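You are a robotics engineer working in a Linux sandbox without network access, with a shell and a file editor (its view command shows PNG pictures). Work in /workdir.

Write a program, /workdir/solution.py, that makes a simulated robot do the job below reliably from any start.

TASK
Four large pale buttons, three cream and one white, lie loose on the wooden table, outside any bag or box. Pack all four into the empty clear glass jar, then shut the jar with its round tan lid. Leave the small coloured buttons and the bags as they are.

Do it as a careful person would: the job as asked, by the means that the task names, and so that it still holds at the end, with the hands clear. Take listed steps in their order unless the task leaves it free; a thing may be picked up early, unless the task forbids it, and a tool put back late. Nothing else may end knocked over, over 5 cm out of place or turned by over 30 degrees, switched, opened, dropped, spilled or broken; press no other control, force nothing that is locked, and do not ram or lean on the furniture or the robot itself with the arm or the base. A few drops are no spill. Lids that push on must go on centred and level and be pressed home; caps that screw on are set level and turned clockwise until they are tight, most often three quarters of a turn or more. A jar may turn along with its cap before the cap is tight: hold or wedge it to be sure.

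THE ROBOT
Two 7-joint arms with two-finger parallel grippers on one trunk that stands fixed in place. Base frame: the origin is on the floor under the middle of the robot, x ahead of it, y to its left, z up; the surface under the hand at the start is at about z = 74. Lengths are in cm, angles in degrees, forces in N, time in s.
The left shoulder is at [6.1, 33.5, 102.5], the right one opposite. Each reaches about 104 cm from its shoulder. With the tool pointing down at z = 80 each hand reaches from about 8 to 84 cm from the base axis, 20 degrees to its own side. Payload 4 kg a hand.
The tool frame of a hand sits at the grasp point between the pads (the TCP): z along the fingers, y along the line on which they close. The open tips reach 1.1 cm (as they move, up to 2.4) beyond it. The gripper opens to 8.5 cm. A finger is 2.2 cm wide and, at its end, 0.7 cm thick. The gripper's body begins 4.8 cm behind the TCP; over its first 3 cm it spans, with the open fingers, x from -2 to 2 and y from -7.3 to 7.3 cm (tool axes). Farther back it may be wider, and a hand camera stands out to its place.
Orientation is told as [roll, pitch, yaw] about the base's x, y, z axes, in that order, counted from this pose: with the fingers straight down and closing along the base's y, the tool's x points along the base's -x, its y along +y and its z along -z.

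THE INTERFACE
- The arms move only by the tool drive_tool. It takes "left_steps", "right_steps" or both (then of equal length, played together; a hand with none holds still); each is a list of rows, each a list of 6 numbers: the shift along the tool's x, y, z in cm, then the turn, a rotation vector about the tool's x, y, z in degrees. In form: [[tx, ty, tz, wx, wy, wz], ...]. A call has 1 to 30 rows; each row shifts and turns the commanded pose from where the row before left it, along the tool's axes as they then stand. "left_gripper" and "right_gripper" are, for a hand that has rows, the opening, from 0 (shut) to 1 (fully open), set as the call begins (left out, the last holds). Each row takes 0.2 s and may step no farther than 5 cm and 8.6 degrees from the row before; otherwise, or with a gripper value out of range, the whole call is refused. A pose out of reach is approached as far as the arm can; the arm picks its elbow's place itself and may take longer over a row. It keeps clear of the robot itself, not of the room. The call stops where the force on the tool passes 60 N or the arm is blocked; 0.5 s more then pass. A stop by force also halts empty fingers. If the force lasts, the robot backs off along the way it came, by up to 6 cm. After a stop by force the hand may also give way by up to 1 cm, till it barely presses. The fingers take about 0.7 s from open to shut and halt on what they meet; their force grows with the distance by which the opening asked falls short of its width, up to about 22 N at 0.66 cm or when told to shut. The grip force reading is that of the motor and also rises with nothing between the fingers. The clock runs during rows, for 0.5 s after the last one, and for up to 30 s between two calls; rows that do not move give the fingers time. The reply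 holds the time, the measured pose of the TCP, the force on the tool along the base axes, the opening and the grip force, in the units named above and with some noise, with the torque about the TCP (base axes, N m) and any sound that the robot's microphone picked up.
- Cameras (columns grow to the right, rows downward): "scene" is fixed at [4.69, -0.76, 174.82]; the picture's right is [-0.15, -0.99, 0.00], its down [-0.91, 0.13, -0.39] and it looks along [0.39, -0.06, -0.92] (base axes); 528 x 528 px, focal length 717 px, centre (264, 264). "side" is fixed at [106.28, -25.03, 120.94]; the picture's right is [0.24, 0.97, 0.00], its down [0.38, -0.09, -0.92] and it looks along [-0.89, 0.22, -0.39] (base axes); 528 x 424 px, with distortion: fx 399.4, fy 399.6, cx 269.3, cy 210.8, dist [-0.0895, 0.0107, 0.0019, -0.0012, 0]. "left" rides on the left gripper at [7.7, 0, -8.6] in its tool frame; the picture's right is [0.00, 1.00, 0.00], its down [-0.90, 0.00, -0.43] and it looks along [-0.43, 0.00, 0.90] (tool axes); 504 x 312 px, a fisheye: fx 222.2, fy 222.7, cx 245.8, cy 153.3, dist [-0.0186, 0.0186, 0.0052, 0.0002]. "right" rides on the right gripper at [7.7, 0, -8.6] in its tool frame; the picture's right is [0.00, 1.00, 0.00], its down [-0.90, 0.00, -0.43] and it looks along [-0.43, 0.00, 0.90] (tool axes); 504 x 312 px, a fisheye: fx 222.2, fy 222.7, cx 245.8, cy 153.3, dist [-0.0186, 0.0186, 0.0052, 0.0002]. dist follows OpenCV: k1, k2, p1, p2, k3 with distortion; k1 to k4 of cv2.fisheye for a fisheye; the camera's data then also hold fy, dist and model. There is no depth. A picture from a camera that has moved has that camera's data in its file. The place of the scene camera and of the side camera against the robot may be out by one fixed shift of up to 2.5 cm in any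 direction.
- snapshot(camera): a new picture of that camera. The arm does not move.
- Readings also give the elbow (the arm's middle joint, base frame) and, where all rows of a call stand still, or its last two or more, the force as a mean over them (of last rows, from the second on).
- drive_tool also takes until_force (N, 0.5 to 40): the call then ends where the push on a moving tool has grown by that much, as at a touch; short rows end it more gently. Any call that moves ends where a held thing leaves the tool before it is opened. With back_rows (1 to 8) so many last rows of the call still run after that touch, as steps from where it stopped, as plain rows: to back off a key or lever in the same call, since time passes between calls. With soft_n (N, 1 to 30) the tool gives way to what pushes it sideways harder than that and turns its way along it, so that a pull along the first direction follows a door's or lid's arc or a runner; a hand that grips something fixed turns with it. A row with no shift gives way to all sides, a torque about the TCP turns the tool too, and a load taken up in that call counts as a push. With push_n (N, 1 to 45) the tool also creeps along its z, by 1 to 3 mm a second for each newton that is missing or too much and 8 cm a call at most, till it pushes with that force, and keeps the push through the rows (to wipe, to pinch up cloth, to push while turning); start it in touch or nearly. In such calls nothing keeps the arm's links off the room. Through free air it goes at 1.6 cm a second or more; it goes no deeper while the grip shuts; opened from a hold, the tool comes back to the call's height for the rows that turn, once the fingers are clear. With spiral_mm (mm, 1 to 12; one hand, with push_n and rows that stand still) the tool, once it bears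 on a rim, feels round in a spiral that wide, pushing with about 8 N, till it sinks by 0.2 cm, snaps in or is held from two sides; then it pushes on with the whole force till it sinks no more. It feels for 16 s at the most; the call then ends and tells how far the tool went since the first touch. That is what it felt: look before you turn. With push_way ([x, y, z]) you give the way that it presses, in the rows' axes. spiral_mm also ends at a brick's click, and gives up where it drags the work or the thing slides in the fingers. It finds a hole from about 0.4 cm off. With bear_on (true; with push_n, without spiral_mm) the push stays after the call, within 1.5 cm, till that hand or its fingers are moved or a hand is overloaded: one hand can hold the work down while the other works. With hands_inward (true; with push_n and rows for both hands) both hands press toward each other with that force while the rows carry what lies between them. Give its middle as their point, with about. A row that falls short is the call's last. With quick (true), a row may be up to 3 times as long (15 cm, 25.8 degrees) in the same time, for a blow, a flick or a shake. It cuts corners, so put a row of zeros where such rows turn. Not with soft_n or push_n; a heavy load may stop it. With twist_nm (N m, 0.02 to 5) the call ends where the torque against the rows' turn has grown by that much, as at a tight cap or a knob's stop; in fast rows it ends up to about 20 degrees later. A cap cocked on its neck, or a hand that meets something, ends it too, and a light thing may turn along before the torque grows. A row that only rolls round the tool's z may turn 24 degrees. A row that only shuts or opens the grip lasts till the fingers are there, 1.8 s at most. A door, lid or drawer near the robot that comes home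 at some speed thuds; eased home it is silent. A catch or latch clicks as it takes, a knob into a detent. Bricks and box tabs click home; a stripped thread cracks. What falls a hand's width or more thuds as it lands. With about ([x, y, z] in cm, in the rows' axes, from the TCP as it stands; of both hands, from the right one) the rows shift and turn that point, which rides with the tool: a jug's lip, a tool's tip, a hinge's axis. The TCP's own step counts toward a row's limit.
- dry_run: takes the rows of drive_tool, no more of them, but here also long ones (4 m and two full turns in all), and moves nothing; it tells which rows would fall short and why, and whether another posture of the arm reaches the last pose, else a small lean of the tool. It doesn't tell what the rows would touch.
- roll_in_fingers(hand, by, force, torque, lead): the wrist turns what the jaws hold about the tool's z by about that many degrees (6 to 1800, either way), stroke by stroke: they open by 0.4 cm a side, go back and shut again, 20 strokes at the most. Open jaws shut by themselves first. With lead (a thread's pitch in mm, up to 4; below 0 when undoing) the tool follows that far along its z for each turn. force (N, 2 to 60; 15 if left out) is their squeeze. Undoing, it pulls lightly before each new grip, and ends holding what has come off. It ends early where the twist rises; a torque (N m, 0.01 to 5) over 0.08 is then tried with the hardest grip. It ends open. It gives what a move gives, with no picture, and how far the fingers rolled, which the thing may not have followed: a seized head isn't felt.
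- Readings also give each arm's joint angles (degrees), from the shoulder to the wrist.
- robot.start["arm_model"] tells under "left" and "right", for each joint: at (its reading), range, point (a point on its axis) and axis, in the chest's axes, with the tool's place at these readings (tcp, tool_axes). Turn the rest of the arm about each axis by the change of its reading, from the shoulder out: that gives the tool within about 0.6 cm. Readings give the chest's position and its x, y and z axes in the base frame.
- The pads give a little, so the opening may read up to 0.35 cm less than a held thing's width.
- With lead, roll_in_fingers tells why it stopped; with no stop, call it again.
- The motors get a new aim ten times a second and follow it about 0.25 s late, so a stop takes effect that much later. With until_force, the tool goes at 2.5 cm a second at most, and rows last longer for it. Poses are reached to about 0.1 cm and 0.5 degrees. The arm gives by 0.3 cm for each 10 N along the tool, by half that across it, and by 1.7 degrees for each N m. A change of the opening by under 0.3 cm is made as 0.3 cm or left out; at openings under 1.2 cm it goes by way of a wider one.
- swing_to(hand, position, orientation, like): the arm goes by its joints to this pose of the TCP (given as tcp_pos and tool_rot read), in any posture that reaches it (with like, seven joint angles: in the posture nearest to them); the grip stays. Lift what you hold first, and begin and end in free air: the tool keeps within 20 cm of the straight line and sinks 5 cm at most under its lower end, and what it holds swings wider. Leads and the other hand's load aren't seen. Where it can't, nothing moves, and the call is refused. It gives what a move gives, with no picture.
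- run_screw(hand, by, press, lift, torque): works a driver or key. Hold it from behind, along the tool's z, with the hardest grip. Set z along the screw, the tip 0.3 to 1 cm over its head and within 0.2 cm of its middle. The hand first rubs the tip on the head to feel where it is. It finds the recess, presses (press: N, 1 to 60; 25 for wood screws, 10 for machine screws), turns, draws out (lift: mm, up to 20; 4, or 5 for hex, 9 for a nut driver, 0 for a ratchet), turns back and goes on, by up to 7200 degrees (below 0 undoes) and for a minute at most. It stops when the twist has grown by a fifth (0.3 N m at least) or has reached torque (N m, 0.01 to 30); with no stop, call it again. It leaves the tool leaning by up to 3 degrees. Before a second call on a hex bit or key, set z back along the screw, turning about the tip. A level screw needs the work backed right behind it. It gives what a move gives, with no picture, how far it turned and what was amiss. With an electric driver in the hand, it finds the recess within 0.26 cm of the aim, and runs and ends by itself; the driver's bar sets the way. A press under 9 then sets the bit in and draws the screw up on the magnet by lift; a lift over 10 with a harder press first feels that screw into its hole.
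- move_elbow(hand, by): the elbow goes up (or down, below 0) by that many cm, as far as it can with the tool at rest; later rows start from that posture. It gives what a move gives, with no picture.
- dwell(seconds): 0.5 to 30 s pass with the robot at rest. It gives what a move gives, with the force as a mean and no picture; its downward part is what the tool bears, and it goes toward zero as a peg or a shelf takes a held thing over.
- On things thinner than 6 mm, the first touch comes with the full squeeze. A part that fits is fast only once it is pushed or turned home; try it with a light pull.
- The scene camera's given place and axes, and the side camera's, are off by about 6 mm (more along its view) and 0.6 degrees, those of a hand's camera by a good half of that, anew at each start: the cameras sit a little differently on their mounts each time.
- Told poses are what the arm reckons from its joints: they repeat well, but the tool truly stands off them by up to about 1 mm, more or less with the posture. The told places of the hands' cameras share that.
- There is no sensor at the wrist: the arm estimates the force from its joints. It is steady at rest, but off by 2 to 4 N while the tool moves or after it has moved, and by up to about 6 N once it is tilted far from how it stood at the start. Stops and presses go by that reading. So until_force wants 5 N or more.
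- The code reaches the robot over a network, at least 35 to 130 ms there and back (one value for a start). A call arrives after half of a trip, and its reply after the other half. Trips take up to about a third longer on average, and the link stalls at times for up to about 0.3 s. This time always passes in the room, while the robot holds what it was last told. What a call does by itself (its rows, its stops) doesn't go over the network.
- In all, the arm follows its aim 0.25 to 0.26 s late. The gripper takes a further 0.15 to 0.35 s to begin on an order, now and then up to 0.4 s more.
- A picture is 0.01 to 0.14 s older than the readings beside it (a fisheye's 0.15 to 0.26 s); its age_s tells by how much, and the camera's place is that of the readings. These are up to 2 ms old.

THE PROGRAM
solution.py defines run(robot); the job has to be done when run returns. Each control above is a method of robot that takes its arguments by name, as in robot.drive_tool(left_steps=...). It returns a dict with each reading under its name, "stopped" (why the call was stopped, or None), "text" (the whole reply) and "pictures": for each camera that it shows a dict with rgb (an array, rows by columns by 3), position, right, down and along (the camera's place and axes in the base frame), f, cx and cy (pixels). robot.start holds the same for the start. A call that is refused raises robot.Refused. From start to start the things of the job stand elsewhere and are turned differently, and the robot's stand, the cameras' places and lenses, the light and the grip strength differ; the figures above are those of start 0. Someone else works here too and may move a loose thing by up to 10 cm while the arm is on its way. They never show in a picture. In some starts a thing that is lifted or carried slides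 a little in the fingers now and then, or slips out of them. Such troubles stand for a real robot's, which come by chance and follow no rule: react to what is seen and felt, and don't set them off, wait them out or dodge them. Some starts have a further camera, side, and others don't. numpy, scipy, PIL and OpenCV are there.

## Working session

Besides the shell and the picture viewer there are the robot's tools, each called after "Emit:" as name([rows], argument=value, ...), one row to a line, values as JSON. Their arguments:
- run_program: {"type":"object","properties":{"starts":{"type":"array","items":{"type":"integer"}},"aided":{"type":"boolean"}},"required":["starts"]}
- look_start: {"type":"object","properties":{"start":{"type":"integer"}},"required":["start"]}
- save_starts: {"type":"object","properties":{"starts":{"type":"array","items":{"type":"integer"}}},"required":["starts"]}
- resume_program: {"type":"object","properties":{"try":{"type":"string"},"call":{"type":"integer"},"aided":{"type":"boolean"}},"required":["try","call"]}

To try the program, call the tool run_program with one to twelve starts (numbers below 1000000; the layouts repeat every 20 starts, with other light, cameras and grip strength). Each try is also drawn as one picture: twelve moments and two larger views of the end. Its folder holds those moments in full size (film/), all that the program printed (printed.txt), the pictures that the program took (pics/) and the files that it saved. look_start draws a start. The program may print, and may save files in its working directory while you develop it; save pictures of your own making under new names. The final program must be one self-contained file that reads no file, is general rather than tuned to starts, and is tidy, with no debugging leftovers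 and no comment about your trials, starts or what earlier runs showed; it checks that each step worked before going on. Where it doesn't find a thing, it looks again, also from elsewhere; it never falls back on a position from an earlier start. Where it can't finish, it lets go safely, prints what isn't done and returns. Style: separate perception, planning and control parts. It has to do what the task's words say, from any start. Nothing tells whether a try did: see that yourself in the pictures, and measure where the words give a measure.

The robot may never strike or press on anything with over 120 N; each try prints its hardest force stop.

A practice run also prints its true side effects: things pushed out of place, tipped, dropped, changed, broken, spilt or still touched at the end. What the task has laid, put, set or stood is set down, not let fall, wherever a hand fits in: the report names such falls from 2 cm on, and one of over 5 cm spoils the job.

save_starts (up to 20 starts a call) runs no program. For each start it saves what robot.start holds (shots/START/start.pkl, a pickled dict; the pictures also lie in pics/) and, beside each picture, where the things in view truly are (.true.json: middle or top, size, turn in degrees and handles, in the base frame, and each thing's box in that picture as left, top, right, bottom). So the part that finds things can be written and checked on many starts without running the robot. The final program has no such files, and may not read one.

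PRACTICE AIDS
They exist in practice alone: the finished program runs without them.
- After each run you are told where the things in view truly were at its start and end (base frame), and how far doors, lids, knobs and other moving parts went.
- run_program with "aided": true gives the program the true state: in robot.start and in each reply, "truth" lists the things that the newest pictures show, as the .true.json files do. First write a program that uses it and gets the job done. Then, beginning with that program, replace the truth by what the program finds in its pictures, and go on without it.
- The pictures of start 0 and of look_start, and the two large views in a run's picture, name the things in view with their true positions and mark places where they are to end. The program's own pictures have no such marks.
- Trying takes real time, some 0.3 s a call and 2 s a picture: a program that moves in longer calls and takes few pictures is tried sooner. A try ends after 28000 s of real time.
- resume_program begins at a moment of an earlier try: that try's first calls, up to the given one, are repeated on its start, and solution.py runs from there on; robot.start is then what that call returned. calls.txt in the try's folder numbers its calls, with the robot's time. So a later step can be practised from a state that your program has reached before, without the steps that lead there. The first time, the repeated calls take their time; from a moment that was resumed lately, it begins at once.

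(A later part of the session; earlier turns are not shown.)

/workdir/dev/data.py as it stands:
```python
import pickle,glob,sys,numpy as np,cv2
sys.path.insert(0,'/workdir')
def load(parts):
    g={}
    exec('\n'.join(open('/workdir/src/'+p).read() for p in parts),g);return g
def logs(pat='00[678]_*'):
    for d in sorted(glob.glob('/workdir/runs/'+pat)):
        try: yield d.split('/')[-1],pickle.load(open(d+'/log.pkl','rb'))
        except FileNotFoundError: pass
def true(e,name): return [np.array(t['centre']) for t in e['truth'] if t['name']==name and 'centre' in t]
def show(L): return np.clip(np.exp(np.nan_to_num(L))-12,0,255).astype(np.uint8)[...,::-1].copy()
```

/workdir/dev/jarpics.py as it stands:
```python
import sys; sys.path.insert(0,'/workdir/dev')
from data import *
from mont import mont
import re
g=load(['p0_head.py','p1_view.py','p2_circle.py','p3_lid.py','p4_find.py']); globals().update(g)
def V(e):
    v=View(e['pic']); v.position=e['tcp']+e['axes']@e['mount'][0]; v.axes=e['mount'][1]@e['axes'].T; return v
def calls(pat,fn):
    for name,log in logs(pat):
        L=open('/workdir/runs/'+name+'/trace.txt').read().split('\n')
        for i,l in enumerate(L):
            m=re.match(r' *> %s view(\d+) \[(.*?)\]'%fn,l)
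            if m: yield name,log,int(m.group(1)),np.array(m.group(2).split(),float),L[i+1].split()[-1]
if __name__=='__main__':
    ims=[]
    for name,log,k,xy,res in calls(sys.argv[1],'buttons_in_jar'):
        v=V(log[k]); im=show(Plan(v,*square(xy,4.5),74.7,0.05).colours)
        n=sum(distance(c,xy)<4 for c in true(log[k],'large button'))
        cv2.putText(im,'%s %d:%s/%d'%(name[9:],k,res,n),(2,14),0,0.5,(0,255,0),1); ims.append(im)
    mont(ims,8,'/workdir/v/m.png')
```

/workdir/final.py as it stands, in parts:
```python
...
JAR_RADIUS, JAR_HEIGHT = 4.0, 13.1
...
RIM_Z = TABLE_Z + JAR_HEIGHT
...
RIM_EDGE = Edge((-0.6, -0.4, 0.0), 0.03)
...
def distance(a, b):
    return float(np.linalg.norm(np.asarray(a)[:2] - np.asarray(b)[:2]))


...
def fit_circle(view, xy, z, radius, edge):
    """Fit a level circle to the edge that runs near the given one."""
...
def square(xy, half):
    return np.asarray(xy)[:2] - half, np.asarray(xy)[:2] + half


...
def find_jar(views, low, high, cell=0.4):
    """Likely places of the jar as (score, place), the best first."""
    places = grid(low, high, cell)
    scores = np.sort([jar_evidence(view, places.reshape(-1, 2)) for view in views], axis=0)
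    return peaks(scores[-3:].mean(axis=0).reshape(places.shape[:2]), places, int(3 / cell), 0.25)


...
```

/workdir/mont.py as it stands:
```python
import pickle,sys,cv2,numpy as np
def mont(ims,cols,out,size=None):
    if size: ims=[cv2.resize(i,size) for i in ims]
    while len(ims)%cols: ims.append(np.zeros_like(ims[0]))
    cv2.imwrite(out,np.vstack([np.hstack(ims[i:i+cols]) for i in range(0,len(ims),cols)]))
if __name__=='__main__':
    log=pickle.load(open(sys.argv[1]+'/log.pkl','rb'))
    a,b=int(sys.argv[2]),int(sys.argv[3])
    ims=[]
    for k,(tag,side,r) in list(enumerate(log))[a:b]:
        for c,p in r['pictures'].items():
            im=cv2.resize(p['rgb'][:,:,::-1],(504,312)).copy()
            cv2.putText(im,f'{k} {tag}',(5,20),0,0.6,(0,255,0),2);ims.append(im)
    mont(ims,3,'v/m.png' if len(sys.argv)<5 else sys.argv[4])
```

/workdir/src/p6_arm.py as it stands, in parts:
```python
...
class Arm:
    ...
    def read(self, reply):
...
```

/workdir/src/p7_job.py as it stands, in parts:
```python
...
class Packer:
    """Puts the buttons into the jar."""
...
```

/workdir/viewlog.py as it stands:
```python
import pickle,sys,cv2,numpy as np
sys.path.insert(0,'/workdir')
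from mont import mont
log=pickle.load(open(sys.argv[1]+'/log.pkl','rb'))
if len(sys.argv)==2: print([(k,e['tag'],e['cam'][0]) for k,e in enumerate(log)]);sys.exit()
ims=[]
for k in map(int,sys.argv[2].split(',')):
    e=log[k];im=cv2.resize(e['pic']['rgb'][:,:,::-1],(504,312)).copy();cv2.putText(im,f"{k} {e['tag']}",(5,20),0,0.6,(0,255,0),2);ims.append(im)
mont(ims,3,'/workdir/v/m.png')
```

```bash
cd /workdir && python dev/sum.py 021 | cut -c1-420; awk '/> Packer.pinch/,/< Packer.pinch/' runs/021_start32/trace.txt | cut -c1-125 | head -48
```

```text
021_start20 |  | n 1 2 1 3 | a 3.41 7.28 9.98 17.30
021_start24 |  | n 1 2 3 3 | a 4.74 8.89 12.52 15.23
021_start26 | 92:SLIP[55.57,-9.45,92.65] 92:visit_jar=None 92:survey0 101:swing 161:swing | n 1 2 2 2 | a 4.13 9.34 13.29 17.22
021_start27 | 49:Packer.pinch=False | n 1 1 2 3 | a 3.90 5.35 11.23 16.78
021_start30 |  | n 1 2 3 3 | a 3.92 7.88 11.38 11.97
021_start31 |  | n 1 2 2 0 | a 3.97 7.28 8.56 10.15
021_start32 | 19:fit_rim=None 29:fit_rim=None 39:fit_rim=None 46:visit_jar=None 60:SLIP[44.39,-32.73,92.71] 69:visit_jar=None 69:Packer.set_downright 84:visit_jar=None 84:Packer.set_downright 99:visit_jar=None 99:Packer.set_downright 103:SLIP[47.99,-1.95,76.75] 117:visit_jar=None 117:Packer.set_downright 119:SLIP[48.05,-2.06,79.21] 142:SLIP[37.04,34.49,85.95] 152:visit_jar=None 152:Packer.set_downleft 164:Packer.pinc
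021_start33 | 71:Packer.pinch=False | n 1 1 3 3 | a 3.44 6.48 10.68 10.91
021_start34 | 73:SLIP[61.97,4.68,87.54] | n 1 2 3 4 | a 3.51 7.00 14.09
021_start36 | 47:SLIP[62.38,-25.51,92.69] 47:visit_jar=None 88:survey0 | n 1 2 1 2 | a 3.79 7.21 9.31 13.73
021_start38 | 20:jar_shows=False 61:jar_shows=False | n 1 1 0 1 | a 4.18 4.53 5.28 9.90
021_start39 | 19:jar_shows=False 49:SLIP[62.46,-24.87,76.75] 50:Packer.pinch=False 103:Packer.pinch=False | n 1 2 3 1 | a 4.09 8.24 12.14 14.68
    > Packer.pinch right Thing[ 44.36 -32.74  74.4 ] Pose[ 44.36 -32.74  76.29 -49.28   0.  ]
      #53 drive r t100 [44.35, -32.74, 77.52] [0.1, -0.1, -49.2] F[-1.3, -1.2, 2.0] op3.39 j7 79  
      #54 drive r t102 [44.31, -32.76, 76.3] [0.0, 0.0, -49.2] F[-0.7, -0.5, 2.8] op3.39 j7 77 the force on the tool changed 
      #55 drive r t103 [44.33, -32.76, 76.41] [0.1, -0.1, -49.2] F[-0.9, -0.6, 1.8] op3.39 j7 77  
      #56 drive r t104 [44.32, -32.75, 76.4] [0.1, -0.1, -49.2] F[-0.9, -0.6, 1.8] op3.39 j7 77  
      #57 drive r t105 [44.32, -32.77, 76.53] [0.1, -0.1, -49.2] F[-0.8, -0.7, 1.4] op3.39 j7 77  
      #58 drive r t106 [44.33, -32.76, 76.4] [0.1, -0.1, -49.2] F[-0.7, -0.9, 2.5] op3.39 j7 77  
      #59 drive r t107 [44.33, -32.76, 76.41] [0.1, -0.1, -49.2] F[-0.7, -1.1, 2.7] op2.03 j7 77  
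    < Packer.pinch True
    > Packer.pinch right Thing[48.65 -1.72 74.4 ] Pose[ 48.65  -1.72  76.29 -13.42   0.  ]
      #65 drive r t119 [48.69, -1.69, 77.51] [0.0, -0.1, -13.4] F[-0.6, -1.2, 1.8] op3.39 j7 91  
      #66 drive r t121 [48.72, -1.64, 76.29] [0.0, 0.0, -13.4] F[-1.7, -0.8, 1.5] op3.39 j7 91 the force on the tool changed 
      #67 drive r t122 [48.69, -1.66, 76.42] [0.0, -0.1, -13.5] F[-1.6, -0.8, 0.6] op3.39 j7 91  
      #68 drive r t123 [48.69, -1.66, 76.43] [0.0, -0.1, -13.5] F[-1.6, -0.8, 0.9] op2.08 j7 91  
    < Packer.pinch True
    > Packer.pinch right Thing[47.91 -2.11 74.4 ] Pose[ 47.91  -2.11  76.29 -12.98   0.  ]
      #80 drive r t148 [47.87, -2.05, 77.53] [0.0, -0.1, -12.9] F[-0.9, 0.6, 1.6] op3.44 j7 91  
      #81 drive r t150 [47.85, -2.03, 76.29] [0.0, 0.0, -12.9] F[-1.6, -1.6, 2.5] op3.44 j7 90 the force on the tool changed 
      #82 drive r t151 [47.86, -2.05, 76.42] [0.0, -0.1, -12.9] F[-1.7, -1.5, 1.3] op3.44 j7 90  
      #83 drive r t152 [47.86, -2.05, 76.43] [0.0, -0.1, -12.9] F[-1.7, -1.5, 1.4] op2.08 j7 90  
    < Packer.pinch True
    > Packer.pinch right Thing[48.07 -2.   74.4 ] Pose[ 48.07  -2.    76.29 -12.98   0.  ]
      #95 drive r t177 [48.01, -1.95, 77.54] [0.0, 0.2, -13.2] F[-1.5, -0.6, 1.8] op3.44 j7 91  
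      #96 drive r t179 [47.93, -1.93, 76.31] [0.0, 0.2, -13.2] F[-2.7, -1.9, 0.4] op3.44 j7 90 the force on the tool changed 
      #97 drive r t180 [48.0, -1.95, 76.44] [0.0, 0.2, -13.2] F[-2.1, -2.0, -0.7] op3.44 j7 90  
      #98 drive r t181 [48.01, -1.95, 76.46] [0.0, 0.2, -12.9] F[-1.7, -2.1, -0.5] op2.03 j7 91  
    < Packer.pinch True
    > Packer.pinch right Thing[48.17 -1.58 74.4 ] Pose[ 48.17  -1.58  76.29 -12.98   0.  ]
      #110 drive r t206 [48.11, -1.51, 77.49] [0.1, 0.2, -12.9] F[0.6, 0.0, -0.1] op3.39 j7 92  
      #111 drive r t208 [48.13, -1.5, 76.3] [0.0, 0.2, -12.9] F[-1.6, -0.1, 3.0] op3.39 j7 91 the force on the tool changed b
      #112 drive r t209 [48.13, -1.49, 76.41] [0.1, 0.2, -12.9] F[-0.8, -0.1, 1.4] op3.39 j7 91  
      #113 drive r t210 [48.13, -1.49, 76.51] [0.1, 0.2, -12.9] F[-1.1, 0.2, 1.0] op3.39 j7 91  
      #114 drive r t211 [48.14, -1.49, 76.41] [0.0, 0.2, -12.9] F[-0.4, 0.5, 0.5] op3.39 j7 91  
      #115 drive r t212 [48.15, -1.49, 76.42] [0.1, 0.2, -12.9] F[-0.4, 0.6, 0.4] op3.39 j7 91  
      #116 drive r t213 [48.17, -1.5, 76.53] [0.1, -0.1, -12.9] F[-0.1, 0.8, 1.0] op2.03 j7 91  
    < Packer.pinch True
    > Packer.pinch left Thing[37.   34.49 74.4 ] Pose[37.   34.49 76.29 51.58  0.  ]
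      #135 drive l t249 [37.02, 34.51, 77.54] [-0.2, 0.1, 51.6] F[1.4, -0.3, -0.1] op3.36 j7 86  
      #136 drive l t251 [37.09, 34.5, 76.37] [-0.1, 0.0, 51.5] F[-1.1, -1.5, 0.2] op3.36 j7 84 the force on the tool changed 
      #137 drive l t252 [37.0, 34.52, 76.48] [-0.2, 0.0, 51.5] F[1.0, -0.3, -1.4] op3.36 j7 84  
      #138 drive l t253 [37.0, 34.51, 76.47] [-0.2, 0.0, 51.5] F[1.1, -0.3, -1.4] op3.36 j7 84  
      #139 drive l t254 [37.0, 34.54, 76.57] [-0.2, 0.0, 51.6] F[1.7, -0.7, -1.9] op3.36 j7 84  
      #140 drive l t255 [37.0, 34.53, 76.56] [-0.2, 0.0, 51.5] F[1.7, -0.7, -1.9] op3.36 j7 84  
      #141 drive l t256 [37.0, 34.52, 76.59] [0.2, 0.3, 51.5] F[1.5, -0.7, -1.7] op2.08 j7 84  
    < Packer.pinch True
    > Packer.pinch left Thing[47.36 -5.69 74.4 ] Pose[47.36 -5.69 76.29 36.2   0.  ]
      #148 drive l t270 [47.33, -5.61, 77.58] [-0.2, -0.2, 36.0] F[0.0, -0.5, 0.0] op3.39 j7 73  
      #149 drive l t272 [47.38, -5.67, 76.4] [-0.2, -0.2, 35.9] F[0.6, -0.8, 0.2] op3.39 j7 73 the force on the tool changed 
```

```bash
cd /workdir && cat > dev/pin.py <<'E'
import glob,re,sys
rows=[]
for d in sorted(glob.glob('/workdir/runs/'+sys.argv[1]+'_*')):
    L=open(d+'/trace.txt').read().split('\n')
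    for i,l in enumerate(L):
        if '> Packer.pinch' in l:
            j=i+1
            while '< Packer.pinch' not in L[j]: j+=1
            B=L[i+1:j]; z=[float(re.search(r', ([\d.]+)\] \[',b).group(1)) for b in B]; op=[float(re.search(r'op([\d.]+)',b).group(1)) for b in B]
            t=next((k for k,b in enumerate(B) if 'force' in b),None); c=next((k for k in range(t or 0,len(B)) if op[k]<2.5),None)
            nxt=next((x for x in L[j:] if '#' in x),'')
            lean=re.search(r'\] \[\S+ (\S+),',B[0]).group(1)
            if t is None or c is None: rows.append((9,d[-7:],'no close',z,op)); continue
            rows.append((round(z[c-1]-z[t],2),d[-7:],'touch',z[t],'before',z[c-1],'closed',z[c],op[c],'lean',lean,L[j].split()[-1],'SLIP' if 'left the' in nxt else ''))
import collections
print(collections.Counter((r[0],r[-2]=='True' and r[-1]=='') for r in rows).most_common())
for r in sorted(rows,key=lambda r:r[0]):
    if r[-2]!='True' or r[-1]: print(*r)
E
python dev/pin.py 021; sed -n '1,/#46 /p' runs/021_start32/trace.txt | grep -v "#\|pic" | cut -c1-150; grep -n "pic" runs/021_start32/trace.txt | head -22 | cut -c1-60 | tr '\n' ';'
```

```text
[((0.12, True), 18), ((0.13, True), 12), ((0.14, True), 10), ((0.2, True), 9), ((0.15, True), 7), ((0.18, True), 7), ((0.11, True), 6), ((0.19, True), 6), ((9, False), 6), ((0.21, True), 4), ((0.22, False), 2), ((0.09, True), 2), ((0.16, True), 2), ((0.12, False), 2), ((0.13, False), 2), ((0.23, True), 2), ((0.18, False), 2), ((0.08, True), 1), ((0.1, False), 1), ((0.19, False), 1), ((0.11, False), 1), ((0.14, False), 1), ((0.24, False), 1), ((0.1, True), 1)]
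0.1 start32 touch 76.3 before 76.4 closed 76.41 2.03 lean -0.1 True SLIP
0.11 start32 touch 76.36 before 76.47 closed 76.6 2.08 lean -0.1 True SLIP
0.12 start32 touch 76.42 before 76.54 closed 76.55 2.03 lean -0.3 True SLIP
0.12 start32 touch 76.42 before 76.54 closed 76.54 2.03 lean 0.1 True SLIP
0.13 start32 touch 76.27 before 76.4 closed 76.4 2.03 lean -0.1 True SLIP
0.13 start32 touch 76.3 before 76.43 closed 76.45 2.03 lean 0.1 True SLIP
0.14 start32 touch 76.3 before 76.44 closed 76.45 2.03 lean -0.2 True SLIP
0.18 start39 touch 76.28 before 76.46 closed 76.75 0.0 lean 0.0 False 
0.18 start39 touch 76.3 before 76.48 closed 76.72 0.0 lean 0.3 False 
0.19 start32 touch 76.37 before 76.56 closed 76.59 2.08 lean 0.1 True SLIP
0.22 start27 touch 76.31 before 76.53 closed 76.76 0.0 lean 0.0 False 
0.22 start33 touch 76.29 before 76.51 closed 76.73 0.0 lean -0.1 False 
0.24 start32 touch 76.38 before 76.62 closed 76.8 0.0 lean 0.1 False 
9 start32 no close [78.5, 78.41] [3.44, 3.44]
9 start32 no close [78.52, 78.45] [3.44, 3.44]
9 start32 no close [78.47, 78.39] [3.44, 3.44]
9 start32 no close [78.45, 78.41] [3.39, 3.39]
9 start32 no close [78.35, 78.27] [3.44, 3.44]
9 start32 no close [78.43, 78.37] [3.39, 3.39]
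> Table.survey  0
< Table.survey None
= jar [ 41.2 -12. ] lid Thing[ 44.5  -23.25  76.  ] buttons (Thing[48.18 -2.36 74.4 ], Thing[ 44.36 -32.99  74.4 ], Thing[ 64.25 -12.52  74.4 ], Thing
> Table.visit_jar  right
  > fit_rim view6 [ 41.2 -12. ]
  < fit_rim None
  > fit_rim view10 [ 42.8 -20.4]
  < fit_rim None
  > fit_rim view14 [ 54.  -10.4]
  < fit_rim None
7:  pic 0 l[64.7, -12.0, 74.2] g[41.7, -11.6, 80.6] l[44.4, ;9:  pic 1 l[64.7, -12.0, 74.2] g[41.7, -11.6, 80.6] l[44.4, ;11:  pic 2 l[64.7, -12.0, 74.2] g[41.7, -11.6, 80.6] l[44.4,;14:  pic 3 l[64.7, -12.0, 74.2] g[41.7, -11.6, 80.6] l[44.4,;16:  pic 4 l[64.7, -12.0, 74.2] g[41.7, -11.6, 80.6] l[44.4,;18:  pic 5 l[64.7, -12.0, 74.2] g[41.7, -11.6, 80.6] l[44.4,;24:  pic 6 l[64.7, -12.0, 74.2] g[41.7, -11.6, 80.6] l[44.4,;29:  pic 7 l[64.7, -12.0, 74.2] g[41.7, -11.6, 80.6] l[44.4,;31:  pic 8 l[64.7, -12.0, 74.2] g[41.7, -11.6, 80.6] l[44.4,;33:  pic 9 l[64.7, -12.0, 74.2] g[41.7, -11.6, 80.6] l[44.4,;36:  pic 10 l[64.7, -12.0, 74.2] g[41.7, -11.6, 80.6] l[44.4;41:  pic 11 l[64.7, -12.0, 74.2] g[41.7, -11.6, 80.6] l[44.4;43:  pic 12 l[64.7, -12.0, 74.2] g[41.7, -11.6, 80.6] l[44.4;45:  pic 13 l[64.7, -12.0, 74.2] g[41.7, -11.6, 80.6] l[44.4;48:  pic 14 l[64.7, -12.0, 74.2] g[41.7, -11.6, 80.6] l[44.4;53:  pic 15 l[64.7, -12.0, 74.2] g[41.7, -11.6, 80.6] l[44.4;55:  pic 16 l[64.7, -12.0, 74.2] g[41.7, -11.6, 80.6] l[44.4;57:  pic 17 l[64.7, -12.0, 74.2] g[41.7, -11.6, 80.6] l[44.4;62:  pic 18 l[64.7, -12.0, 74.2] g[41.7, -11.6, 80.6] l[44.4;65:  > Packer.pick  right Thing[ 44.23 -32.65  74.4 ] Pose[ ;67:    pic 19 l[64.7, -12.0, 74.2] g[41.7, -11.6, 80.6] l[44;79:  < Packer.pick True;
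```

```bash
cd /workdir && python viewlog.py runs/021_start32 1,4,6,7,10,14
```

```text
(no output)
```

View /workdir/v/m.png

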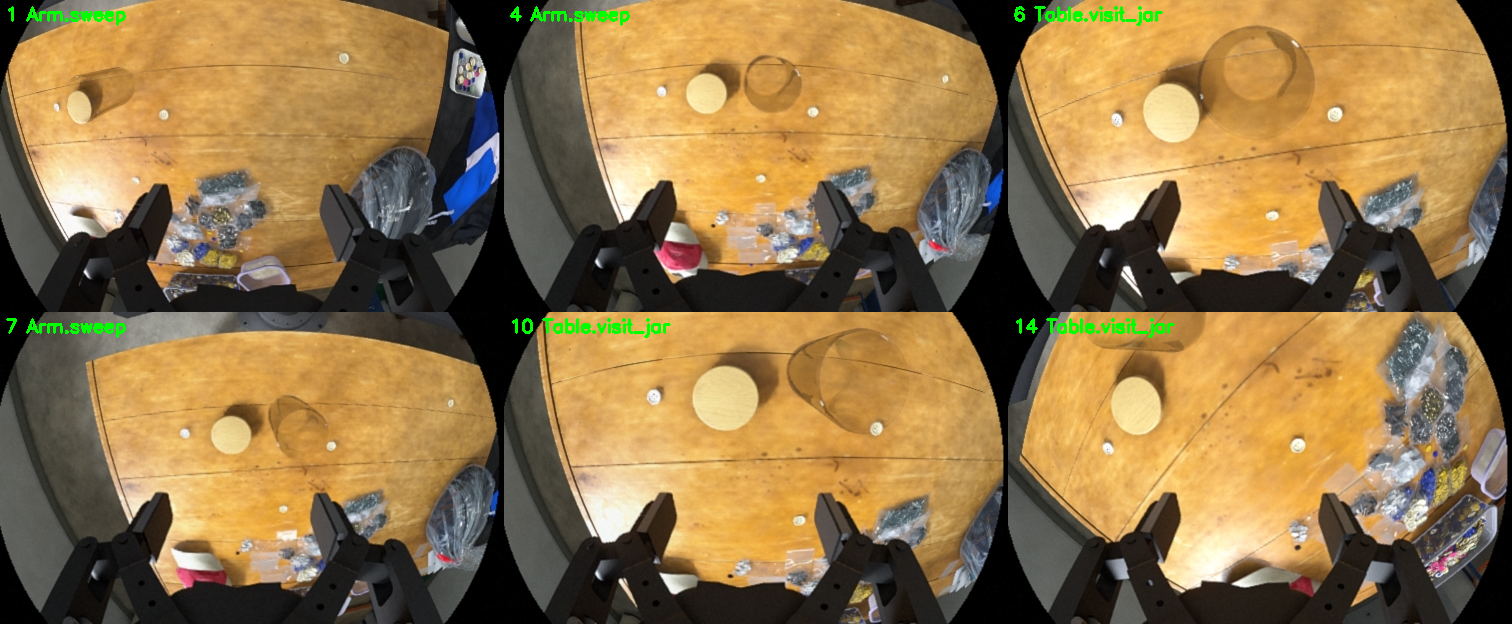

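```bash
cd /workdir && cat > dev/t27.py <<'E'
import sys; sys.path.insert(0,'/workdir/dev')
from jarpics import *
S=[]
for name,log,k,xy,res in calls('0[12]*','fit_rim'):
    e=log[k]; j=true(e,'glass storage jar')
    if not j: continue
    S.append((name,k,{q:e[q] for q in ('pic','tcp','axes','mount')},xy,j[0][:2]))
pickle.dump(S,open('/workdir/v/rims.pkl','wb'))
R=[]
for name,k,e,xy,j in S:
    v=V(e); f=find_jar([v],*square(xy,3.5),cell=0.1)[:1]
    if not f: R.append((name,k,distance(xy,j),0,0,0,9)); continue
    rim=fit_circle(v,f[0][1],RIM_Z,JAR_RADIUS,RIM_EDGE)
    R.append((name,k,distance(xy,j),f[0][0],rim.support,rim.radius-4,distance(rim.centre,j)))
A=np.array([r[2:] for r in R]); near=A[:,0]<2.5
print(len(A),near.sum()); print(np.percentile(A[near],[0,1,5,50,95,100],axis=0).round(2))
for r in R:
    if r[2]>2.5 or r[3]<0.55 or r[4]<0.65 or abs(r[5])>0.1 or r[6]>0.3: print(r[0],r[1],np.round(r[2:],2))
E
python dev/t27.py
```

```text
382 374
[[ 0.    0.41  0.74 -0.2   0.01]
 [ 0.01  0.58  0.76 -0.03  0.02]
 [ 0.03  0.64  0.85 -0.02  0.03]
 [ 0.1   0.88  0.97  0.01  0.1 ]
 [ 0.25  0.95  1.    0.03  0.2 ]
 [ 0.64  0.99  1.    0.05  0.4 ]]
010_start0 10 [ 7.01  0.27  0.42 -0.01  5.72]
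010_start0 14 [13.05  0.31  0.31  0.04 16.39]
010_start0 18 [ 2.836e+01  3.800e-01  4.000e-01 -1.000e-02  2.948e+01]
010_start0 22 [ 6.725e+01  3.700e-01  6.700e-01 -6.000e-02  6.856e+01]
013_start16 6 [ 6.2   0.26  0.31 -0.07  3.21]
018_start25 6 [ 7.09  0.28  0.36 -0.03  5.45]
021_start20 19 [ 0.05  0.54  0.76 -0.    0.04]
021_start32 6 [ 0.64  0.41  0.94 -0.2   0.4 ]
021_start32 10 [8.87 0.38 0.35 0.01 9.97]
021_start32 14 [12.36  0.29  0.29  0.03 14.02]
```

```bash
cd /workdir; wc -l src/*.py; cat src/p0_head.py src/p1_view.py src/p2_circle.py
```

```text
  155 src/a_aided.py
  115 src/a_head.py
   29 src/p0_head.py
   73 src/p1_view.py
  119 src/p2_circle.py
   57 src/p3_lid.py
  187 src/p4_find.py
  225 src/p5_plan.py
  186 src/p6_arm.py
  539 src/p7_job.py
 1685 total
"""Pack the four loose pale buttons into the glass jar and press its lid home.

Lengths are in cm, angles in degrees and forces in N, in the robot's base frame.
"""
from collections import namedtuple

import cv2
import numpy as np
from scipy.ndimage import gaussian_filter1d, map_coordinates, maximum_filter
from scipy.spatial.transform import Rotation

TABLE_Z = 74.0
WORKSPACE = np.array([[12.0, -66.0], [100.0, 58.0]])
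BUTTON_COUNT = 4
BUTTON_RADIUS, BUTTON_HEIGHT = 1.03, 0.4
JAR_RADIUS, JAR_HEIGHT = 4.0, 13.1
LID_RADIUS, PLUG_RADIUS, LID_HEIGHT, LID_FLANGE = 3.95, 3.65, 2.0, 1.25
BUTTON_Z = TABLE_Z + BUTTON_HEIGHT / 2
RIM_Z = TABLE_Z + JAR_HEIGHT
LID_Z = TABLE_Z + LID_HEIGHT
SHUT_Z = RIM_Z + LID_FLANGE

FULL_OPENING = 8.53
PAD_WIDTH, PAD_THICKNESS, PAD_INSET = 2.1, 0.75, 0.1


def tip_reach(opening):
    """How far the fingertips reach beyond the TCP."""
    return float(np.interp(opening, [0, 2.0, 3.3, 6.0, 8.0, FULL_OPENING], [2.38, 2.38, 2.3, 1.9, 1.3, 1.1]))


# ---------------------------------------------------------------- perception

Circle = namedtuple('Circle', 'centre radius support')
Edge = namedtuple('Edge', 'weights least')  # what the inside has more of in red, green and blue; least contrast

BUTTON_EDGE = Edge((0.0, 0.0, 1.0), 0.15)
LID_EDGE = Edge((0.0, 0.2, 1.0), 0.08)
RIM_EDGE = Edge((-0.6, -0.4, 0.0), 0.03)
PAD_EDGE = Edge((-0.6, -0.4, 0.0), 0.15)
ANY_EDGE = Edge(None, 0.08)


def directions(count):
    angles = np.arange(count) * 2 * np.pi / count
    return np.stack([np.cos(angles), np.sin(angles)], axis=1)


def grid(low, high, cell):
    return np.stack(np.meshgrid(*(np.arange(a, b + cell / 2, cell) for a, b in zip(low, high)), indexing='ij'), axis=-1)


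def at_height(xy, z):
    xy = np.asarray(xy, float)
    return np.concatenate([xy, np.broadcast_to(z, xy.shape[:-1])[..., None]], axis=-1)


def distance(a, b):
    return float(np.linalg.norm(np.asarray(a)[:2] - np.asarray(b)[:2]))


class View:
    """A picture, as logarithms of its colours, with the model of its camera."""

    def __init__(self, picture):
        self.picture = picture
        self.image = np.log(np.asarray(picture['rgb'], np.float32) + 12)
        self.position = np.array(picture['position'], float)
        self.axes = np.array([picture['right'], picture['down'], picture['along']], float)

    def project(self, points):
        """Columns and rows of the points; NaN for those that the picture cannot show."""
        lens = self.picture
        x, y, z = np.moveaxis((points - self.position) @ self.axes.T, -1, 0)
        off_axis = np.arctan2(np.hypot(x, y), z)
        if lens.get('model') == 'fisheye':
            bent = off_axis * np.polyval(np.r_[lens['dist'][::-1], 1.0], off_axis ** 2)
            scale = bent / np.maximum(np.hypot(x, y), 1e-9)
            x, y, shown = x * scale, y * scale, off_axis < 1.08
        else:
            x, y, shown = x / np.maximum(z, 1e-6), y / np.maximum(z, 1e-6), off_axis < 0.8
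            if lens.get('dist') is not None:
                k1, k2, p1, p2, k3 = lens['dist']
                r2 = x * x + y * y
                scale = 1 + r2 * (k1 + r2 * (k2 + r2 * k3))
                x, y = (x * scale + 2 * p1 * x * y + p2 * (r2 + 2 * x * x),
                        y * scale + p1 * (r2 + 2 * y * y) + 2 * p2 * x * y)
        pixels = np.stack([lens['f'] * x + lens['cx'], lens.get('fy', lens['f']) * y + lens['cy']], axis=-1)
        return np.where(shown[..., None], pixels, np.nan)

    def sample(self, points):
        """The log colours at a two-dimensional array of points; NaN where out of sight."""
        pixels = np.nan_to_num(self.project(points), nan=-9.0).astype(np.float32)
        return cv2.remap(self.image, pixels, None, cv2.INTER_LINEAR,
                         borderMode=cv2.BORDER_CONSTANT, borderValue=(np.nan,) * 3)

    def on_level(self, point, z):
        """Where the line of sight to this point is at height z."""
        return self.position + (point - self.position) * (z - self.position[2]) / (point[2] - self.position[2])

    def pixel_size(self, point):
        return float(np.linalg.norm(point - self.position)) / self.picture['f']


class Plan:
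    """A rectangle of a level plane as one camera sees it, drawn as from straight above."""

    def __init__(self, view, low, high, z, cell):
        self.view, self.z, self.cell = view, z, cell
        self.points = grid(low, high, cell)
        self.colours = view.sample(at_height(self.points, z))

    def shifted(self, layer, offset):
        """The layer's value at this offset from every cell."""
        shift = np.float32([[1, 0, offset[1] / self.cell], [0, 1, offset[0] / self.cell]])
        return cv2.warpAffine(layer, shift, layer.shape[1::-1], flags=cv2.INTER_LINEAR | cv2.WARP_INVERSE_MAP,
                              borderMode=cv2.BORDER_CONSTANT, borderValue=(np.nan,) * 3)

    def ring(self, layer, radius, count):
        return np.stack([self.shifted(layer, radius * way) for way in directions(count)])

    def outline(self, weights, radius, gap, count):
        """For every cell as a circle's middle and every direction: inside less outside."""
        layer = self.colours @ np.float32(weights)
        return self.ring(layer, radius - gap, count) - self.ring(layer, radius + gap, count)


def peaks(score, points, spacing, least):
    """The local maxima of a map as (score, place), the best first."""
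    score = np.nan_to_num(score, nan=-9.0)
    rows, columns = np.nonzero((score == maximum_filter(score, spacing)) & (score > least))
    return sorted(((float(score[i, j]), points[i, j]) for i, j in zip(rows, columns)), key=lambda peak: -peak[0])


def edge_step(view, points, normals, terms, spreads, edge, pixels):
    """One robust step of fitting an outline to the edges within so many pixels of its points.

    terms tell how far each unknown moves each point along its normal. Returns the change of
    the unknowns and the share of the points that then lie on an edge.
    """
    pixel = view.pixel_size(points.mean(axis=0))
    steps = np.arange(-pixels - 3, pixels + 3.1, 0.25)
    profile = np.exp(view.sample(points[:, None] + pixel * steps[None, :, None] * normals[:, None]))
    fall = -12 * gaussian_filter1d(profile, 3.5, axis=1, order=1) / profile.mean(axis=(1, 2))[:, None, None]
    fall = np.nan_to_num(np.linalg.norm(fall, axis=2) if edge.weights is None else fall @ np.asarray(edge.weights))
    best = (fall * np.exp(-0.5 * (steps / pixels) ** 2)).argmax(axis=1)
    offsets, strength = pixel * steps[best], fall[np.arange(len(best)), best]
    trust = np.clip(strength / edge.least - 0.5, 0, 1)
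    change, stiffness = np.zeros(len(spreads)), np.diag((pixel / np.asarray(spreads)) ** 2)
    for scale in (pixels, 1.5, 0.9, 0.7):
        weight = trust / (1 + ((offsets - terms @ change) / (scale * pixel)) ** 2) ** 2
        change = np.linalg.solve(terms.T * weight @ terms + stiffness, terms.T @ (weight * offsets))
    return change, float(np.mean((np.abs(offsets - terms @ change) < pixel) & (strength > edge.least)))


def fit_circle(view, xy, z, radius, edge):
    """Fit a level circle to the edge that runs near the given one."""
    ways = directions(72)
    state = np.r_[xy[:2], radius]
    for pixels in (4, 2.5, 2):
        points = at_height(state[:2] + state[2] * ways, z)
        change, support = edge_step(view, points, at_height(ways, 0.0), np.c_[ways, np.ones(len(ways))],
                                    (1, 1, 1), edge, pixels)
        state = state + change
    return Circle(state[:2], state[2], support)


def outline_normals(view, points, tangents):
    """Unit vectors square to the outline and to the line of sight."""
    normals = np.cross(tangents, points - view.position)
    return normals / np.linalg.norm(normals, axis=-1, keepdims=True)


def fit_rigid(view, points, tangents, pivot, spreads, edge, reaches):
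    """The shift, and the turn about the pivot, that lay an outline on the picture's edges."""
    shift, turn = np.zeros(3), Rotation.identity()
    for pixels in reaches:
        levers = turn.apply(points - pivot)
        moved = pivot + shift + levers
        normals = outline_normals(view, moved, turn.apply(tangents))
        change, support = edge_step(view, moved, normals, np.c_[normals, np.cross(levers, normals)],
                                    spreads, edge, pixels)
        shift, turn = shift + change[:3], Rotation.from_rotvec(change[3:]) * turn
    return shift, turn, support


def pad_outline(opening):
    """Points and tangents, in the tool's axes, of the finger pads' outline as the hand camera sees it."""
    half, tip, side = opening / 2, tip_reach(opening) - PAD_INSET, PAD_WIDTH / 2
    corners = np.array([[side, half + PAD_THICKNESS, tip - 0.7], [side, half + PAD_THICKNESS, tip],
                        [side, half, tip], [-side, half, tip], [-side, half, tip - 2.8]])
    points, tangents = [], []
    for first, last, count in zip(corners, corners[1:], (4, 8, 12, 14)):
        points += [first + share * (last - first) for share in np.linspace(0.2, 0.8, count)]
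        tangents += [first - last] * count
    mirror = np.array([1, -1, 1])
    return np.vstack([points, points * mirror]), np.vstack([tangents, tangents * -mirror])


class HandCamera:
    """A hand's camera: its mount in the tool's axes, first as told, then as the fingers show it."""

    def __init__(self, picture, tcp, axes):
        told = View(picture)
        self.place, self.axes = (told.position - tcp) @ axes, told.axes @ axes
        self.calibrated = False

    def view(self, picture, tcp, axes):
        view = View(picture)
        view.position, view.axes = tcp + axes @ self.place, self.axes @ axes.T
        return view

    def calibrate(self, pictures, opening):
        """Fit the mount to pictures of the same fingers before different grounds."""
        blend = {**pictures[0], 'rgb': np.mean([picture['rgb'] for picture in pictures], axis=0)}
        view = self.view(blend, np.zeros(3), np.eye(3))
        shift, turn, support = fit_rigid(view, *pad_outline(opening), self.place,
                                         (0.8, 0.8, 0.8, 0.006, 1e-5, 0.006), PAD_EDGE, (10, 6, 3, 2, 2))
        if support > 0.7:
            self.place, self.axes = self.place - turn.inv().apply(shift), self.axes @ turn.as_matrix()
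            self.calibrated = True
```

```bash
cd /workdir; cat src/p3_lid.py src/p4_find.py
```

```text
LidPose = namedtuple('LidPose', 'top axis support upturned')


def lattice(*ranges):
    return np.stack(np.meshgrid(*ranges, indexing='ij'), axis=-1).reshape(-1, len(ranges))


def lid_outline(view, top, turn, upturned):
    """Points, from the top's middle, and tangents of a lid's top edge and of its flange's lower edge where that shows."""
    ways, axis = turn.apply(at_height(directions(90), 0.0)), turn.apply([0, 0, 1])
    if upturned:
        return PLUG_RADIUS * ways, np.cross(axis, ways)
    facing = ways[ways @ (view.position - top) > LID_RADIUS + 1.0]
    points = np.vstack([LID_RADIUS * ways, LID_RADIUS * facing - LID_FLANGE * axis])
    return points, np.cross(axis, np.vstack([ways, facing]))


def lid_scores(view, tops, points, tangents):
    """For each place of the top: how much of the outline lies on edges that have the lid's own hue inside them."""
    def hue(where):
        return view.sample(where) @ np.float32([-1, 0, 1])

    middle, tried = tops.mean(axis=0), tops[:, None] + points
    across = 1.5 * view.pixel_size(middle) * outline_normals(view, tried, tangents)
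    contrast = np.linalg.norm(view.sample(tried + across) - view.sample(tried - across), axis=2)
    own = np.median(np.nan_to_num(hue(middle + 0.4 * points[None])))
    alike = np.exp(-0.5 * ((hue(tops[:, None] + 0.93 * points) - own) / 0.3) ** 2)
    return (np.nan_to_num(np.tanh(contrast / 0.25) * alike) - 0.25).sum(axis=1)


def fit_lid(view, top, shifts, tilts, upturned=False):
    """The lid's pose near a level one with its top at this point; it may be shifted and tilted as listed."""
    best = (-np.inf, None, None)
    for tilt in tilts:
        turn = Rotation.from_rotvec(tilt, degrees=True)
        scores = lid_scores(view, top + shifts, *lid_outline(view, top, turn, upturned)) - 0.2 * np.linalg.norm(tilt)
        if scores.max() > best[0]:
            best = (scores.max(), top + shifts[scores.argmax()], turn)
    _, middle, turn = best
    points, tangents = lid_outline(view, middle, turn, upturned)
    shift, more, support = fit_rigid(view, middle + points, tangents, middle,
                                     (0.5, 0.5, 0.5, 0.007, 0.007, 1e-5), ANY_EDGE, (3, 2, 2))
    return LidPose(middle + shift, (more * turn).apply([0, 0, 1]), support, upturned)


def fit_held_lid(view, tcp, axes):
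    """The pose of the lid in the fingers, where it may have slid or swung between the pads."""
    shifts = lattice(np.arange(-1.2, 1.21, 0.1), [0.0], np.arange(-0.9, 1.81, 0.15)) @ axes.T
    return fit_lid(view, tcp, shifts, np.arange(-28, 29, 4)[:, None] * axes[:, 1])


def fit_offered_lid(view, gap):
    """The pose of a lid held out this far before a hand, in axes in which the fingers point down from the origin."""
    shifts = lattice(np.arange(-0.6, 0.61, 0.15), np.arange(-1.2, 1.21, 0.15), np.arange(-0.6, 1.21, 0.3))
    return fit_lid(view, np.array([0, 0, -gap]), shifts, np.arange(-15, 16, 5)[:, None] * np.array([1.0, 0, 0]))


def square(xy, half):
    return np.asarray(xy)[:2] - half, np.asarray(xy)[:2] + half


def woodiness(colours, paler=0.0):
    """Near 1 for the table's orange, or a tan so much paler; near 0 for grey, white, dark and coloured things."""
    red, green, blue = np.moveaxis(colours - np.float32([0, 0, paler]), -1, 0)
    return np.nan_to_num(np.clip((red - blue - 0.35) / 0.2, 0, 1) * np.clip((green - blue - 0.15) / 0.15, 0, 1)
                         * (red > green - 0.03) * (red > 4.3))


def jar_outline(view, places):
    """For each place, points on the silhouette of a jar standing there, and their outward directions."""
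    away = places - view.position[:2]
    bearing = np.arctan2(away[:, 1], away[:, 0])[:, None]
    flank = np.arccos(np.maximum(-JAR_RADIUS / (np.linalg.norm(away, axis=1) + 1e-6), -1))[:, None]
    arc, heights = np.linspace(-0.9, 0.9, 10), np.linspace(TABLE_Z + 1, RIM_Z - 1, 7)
    angles = bearing + np.hstack([flank * arc, np.pi + (np.pi - flank) * arc,
                                  np.repeat(flank, len(heights), axis=1), np.repeat(-flank, len(heights), axis=1)])
    z = np.r_[[RIM_Z] * len(arc), [TABLE_Z] * len(arc), heights, heights]
    rim_only = flank > 2.3  # from nearly overhead, the rim is all of the silhouette
    angles = np.where(rim_only, np.linspace(0, 2 * np.pi, len(z), endpoint=False), angles)
    z = np.where(rim_only, RIM_Z, z)
    ways = np.stack([np.cos(angles), np.sin(angles)], axis=-1)
    return at_height(places[:, None] + JAR_RADIUS * ways, z), at_height(ways, 0.0)


def jar_evidence(view, places):
    """How much of the silhouette at each place shows as glass does: the same wood, a little darker."""
    scores = []
    for part in np.array_split(places, len(places) // 4000 + 1):
        points, ways = jar_outline(view, part)
        gap = 1.3 * np.linalg.norm(points - view.position, axis=2, keepdims=True) / view.picture['f']
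        inside, outside = view.sample(points - gap * ways), view.sample(points + gap * ways)
        darker = np.nan_to_num(outside - inside)
        shade = darker[..., :2].mean(axis=2)
        plain = (np.abs(darker[..., 2] - shade) < 0.3) & (np.abs(shade) < 0.5)
        scores.append((np.tanh(shade / 0.06) * plain * woodiness(outside)).mean(axis=1))
    return np.concatenate(scores)


def find_jar(views, low, high, cell=0.4):
    """Likely places of the jar as (score, place), the best first."""
    places = grid(low, high, cell)
    scores = np.sort([jar_evidence(view, places.reshape(-1, 2)) for view in views], axis=0)
    return peaks(scores[-3:].mean(axis=0).reshape(places.shape[:2]), places, int(3 / cell), 0.25)


def jar_shows(view, xy):
    """Whether this view shows the jar at this place."""
    return jar_evidence(view, grid(*square(xy, 0.5), 0.1).reshape(-1, 2)).max() > 0.4


def fit_rim(view, xy):
    """The middle of the jar's rim, seen from about straight above this place; None if it is not there."""
    for score, place in find_jar([view], *square(xy, 3.5), cell=0.1)[:1]:
        rim = fit_circle(view, place, RIM_Z, JAR_RADIUS, RIM_EDGE)
        if score > 0.4 and rim.support > 0.5 and abs(rim.radius - JAR_RADIUS) < 0.15:
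            return rim.centre
    return None


def lid_evidence(plan):
    """How much each cell looks like the lid's middle: an even tan disc with an edge all round."""
    edge = np.nan_to_num(np.tanh(plan.outline(LID_EDGE.weights, LID_RADIUS, 0.45, 24) / 0.2)).mean(axis=0)
    face = plan.ring(plan.colours, 2.6, 12)
    red, green, blue = np.moveaxis(face.mean(axis=0), -1, 0)
    tan = (red - blue > 0.25) & (red > green - 0.02) & (red - green < 0.35)
    return edge * tan * np.nan_to_num(np.clip(2 - face.std(axis=0).max(axis=-1) / 0.12, 0, 1))


def find_lid(views, low, high, z=LID_Z):
    """Likely places of the lid as (score, place), the best first."""
    plans = [Plan(view, low, high, z, 0.25) for view in views]
    scores = np.sort([lid_evidence(plan) for plan in plans], axis=0)
    return peaks(scores[-2:].mean(axis=0), plans[0].points, 13, 0.5)


def spot_lid(view, xy, reach, z=LID_Z):
    """The pose of a lid that lies within reach of this place with its top at about z; None if there is none."""
    for _, place in find_lid([view], *square(xy, reach + LID_RADIUS + 1), z)[:3]:
        steps = np.arange(-0.6, 0.61, 0.1)
        shifts = lattice(steps, steps, np.arange(-0.6, 0.61, 0.3))
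        fits = [fit_lid(view, at_height(place, z), shifts, np.zeros((1, 3)), upturned) for upturned in (False, True)]
        lid = max(fits, key=lambda fit: fit.support - 0.4 * abs(fit.top[2] - z))
        if lid.support > 0.6 and abs(lid.top[2] - z) < 1.0:
            return lid
    return None


def pale_discs(view, low, high, z):
    """Pale round things of a large button's size as (contrast, circle), the clearest first."""
    plan = Plan(view, low, high, z, 0.2)
    blue = cv2.GaussianBlur(plan.colours[..., 2], (5, 5), 0.8)
    contrast = np.sort(np.nan_to_num(plan.ring(blue, 0.62, 12) - plan.ring(blue, 1.55, 12)), axis=0)
    discs = []
    for score, xy in peaks(contrast[1:4].mean(axis=0), plan.points, 9, 0.15)[:60]:
        circle = fit_circle(view, xy, z, BUTTON_RADIUS, BUTTON_EDGE)
        red, _, blue = np.median(view.sample(at_height(circle.centre + 0.6 * directions(24), z)[None])[0], axis=0)
        if 0.9 < circle.radius / BUTTON_RADIUS < 1.14 and circle.support > 0.8 and -0.2 < red - blue < 0.5:
            discs.append((score, circle))
    return discs


def find_buttons(view, low, high, z=BUTTON_Z):
    """Large pale buttons at about this height, as (score, circle); those on bare wood score best."""
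    found = []
    for contrast, circle in pale_discs(view, low, high, z):
        around = circle.centre + np.array([1.7, 2.5])[:, None, None] * directions(24)
        wood = woodiness(view.sample(at_height(around, z)), 0.12).mean()
        found.append((contrast * circle.support ** 4 * (0.35 + 0.65 * wood ** 2), circle))
    return found


def pale_specks(view, low, high, least=0.17):
    """Small pale things of any shape, such as a button that stands on its edge, as (contrast, place)."""
    plan = Plan(view, low, high, TABLE_Z + BUTTON_RADIUS, 0.2)
    pale = cv2.GaussianBlur(plan.colours[..., 2] - plan.colours[..., 0], (9, 9), 2.0)
    return peaks(pale - np.sort(plan.ring(pale, 2.0, 12), axis=0)[8], plan.points, 11, least)


def button_middle(view, circle, z):
    """Where the button is that shows as this circle at height z: higher or lower if its size clearly says so."""
    depth = view.position[2] - z
    height = view.position[2] - depth * BUTTON_RADIUS / circle.radius
    if abs(height - z) < 0.1 + 0.04 * depth:
        height = z
    return view.on_level(at_height(circle.centre, z), height if height > BUTTON_Z + 0.5 else BUTTON_Z)


def near_any(xy, places, within):
    return any(distance(xy, place) < within for place in places)


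def merge_sightings(sightings, least):
    """Add up the scores of sightings at one place; each place is that of its clearest sighting."""
    merged = []
    for score, xy in sorted(sightings, key=lambda sighting: -sighting[0]):
        same = next((entry for entry in merged if distance(entry[1], xy) < 1.4), None)
        if same is None:
            merged.append([score, xy])
        else:
            same[0] += score
    return sorted((entry for entry in merged if entry[0] > least), key=lambda entry: -entry[0])


def buttons_in_jar(view, jar):
    """How many buttons surely lie in the jar; some may hide others."""
    discs = pale_discs(view, *square(jar, JAR_RADIUS + 1.5), BUTTON_Z + 0.5)
    inside = [(score, circle.centre) for score, circle in discs if distance(circle.centre, jar) < JAR_RADIUS - 0.9]
    return len(merge_sightings(inside, 0.25))


def pale_area(view, jar):
    """The area of the jar's floor, in square cm, that something pale covers."""
    plan = Plan(view, *square(jar, JAR_RADIUS), BUTTON_Z + 0.5, 0.1)
    floor = np.linalg.norm(plan.points - jar, axis=-1) < JAR_RADIUS - 0.3
    return float(np.sum(floor & (plan.colours[..., 0] - plan.colours[..., 2] < 0.45)) * plan.cell ** 2)


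class WoodMap:
    """Where bare table has been seen; everywhere else something may be in the way."""

    CELL = 0.5

    def __init__(self):
        self.points = grid(*WORKSPACE, self.CELL)
        self.wood = np.zeros(self.points.shape[:2])
        self.busy = 1 - self.wood

    def add(self, views, loose):
        """Note the wood in these views, and under these loose things."""
        for view in views:
            self.wood = np.maximum(self.wood, woodiness(view.sample(at_height(self.points, TABLE_Z))))
        for thing in loose:
            self.wood[np.linalg.norm(self.points - thing.xy, axis=-1) < thing.radius + 0.8] = 1.0
        self.busy = cv2.GaussianBlur(1 - self.wood, (0, 0), 1.2 / self.CELL)

    def clutter(self, points):
        """The share of these points that are not over bare table."""
        cells = (points[:, :2] - WORKSPACE[0]) / self.CELL
        return float(map_coordinates(self.busy, cells.T, order=1, cval=1.0).mean())

    def was_bare(self, xy):
        return self.clutter(xy + 1.5 * directions(8)) < 0.1
```

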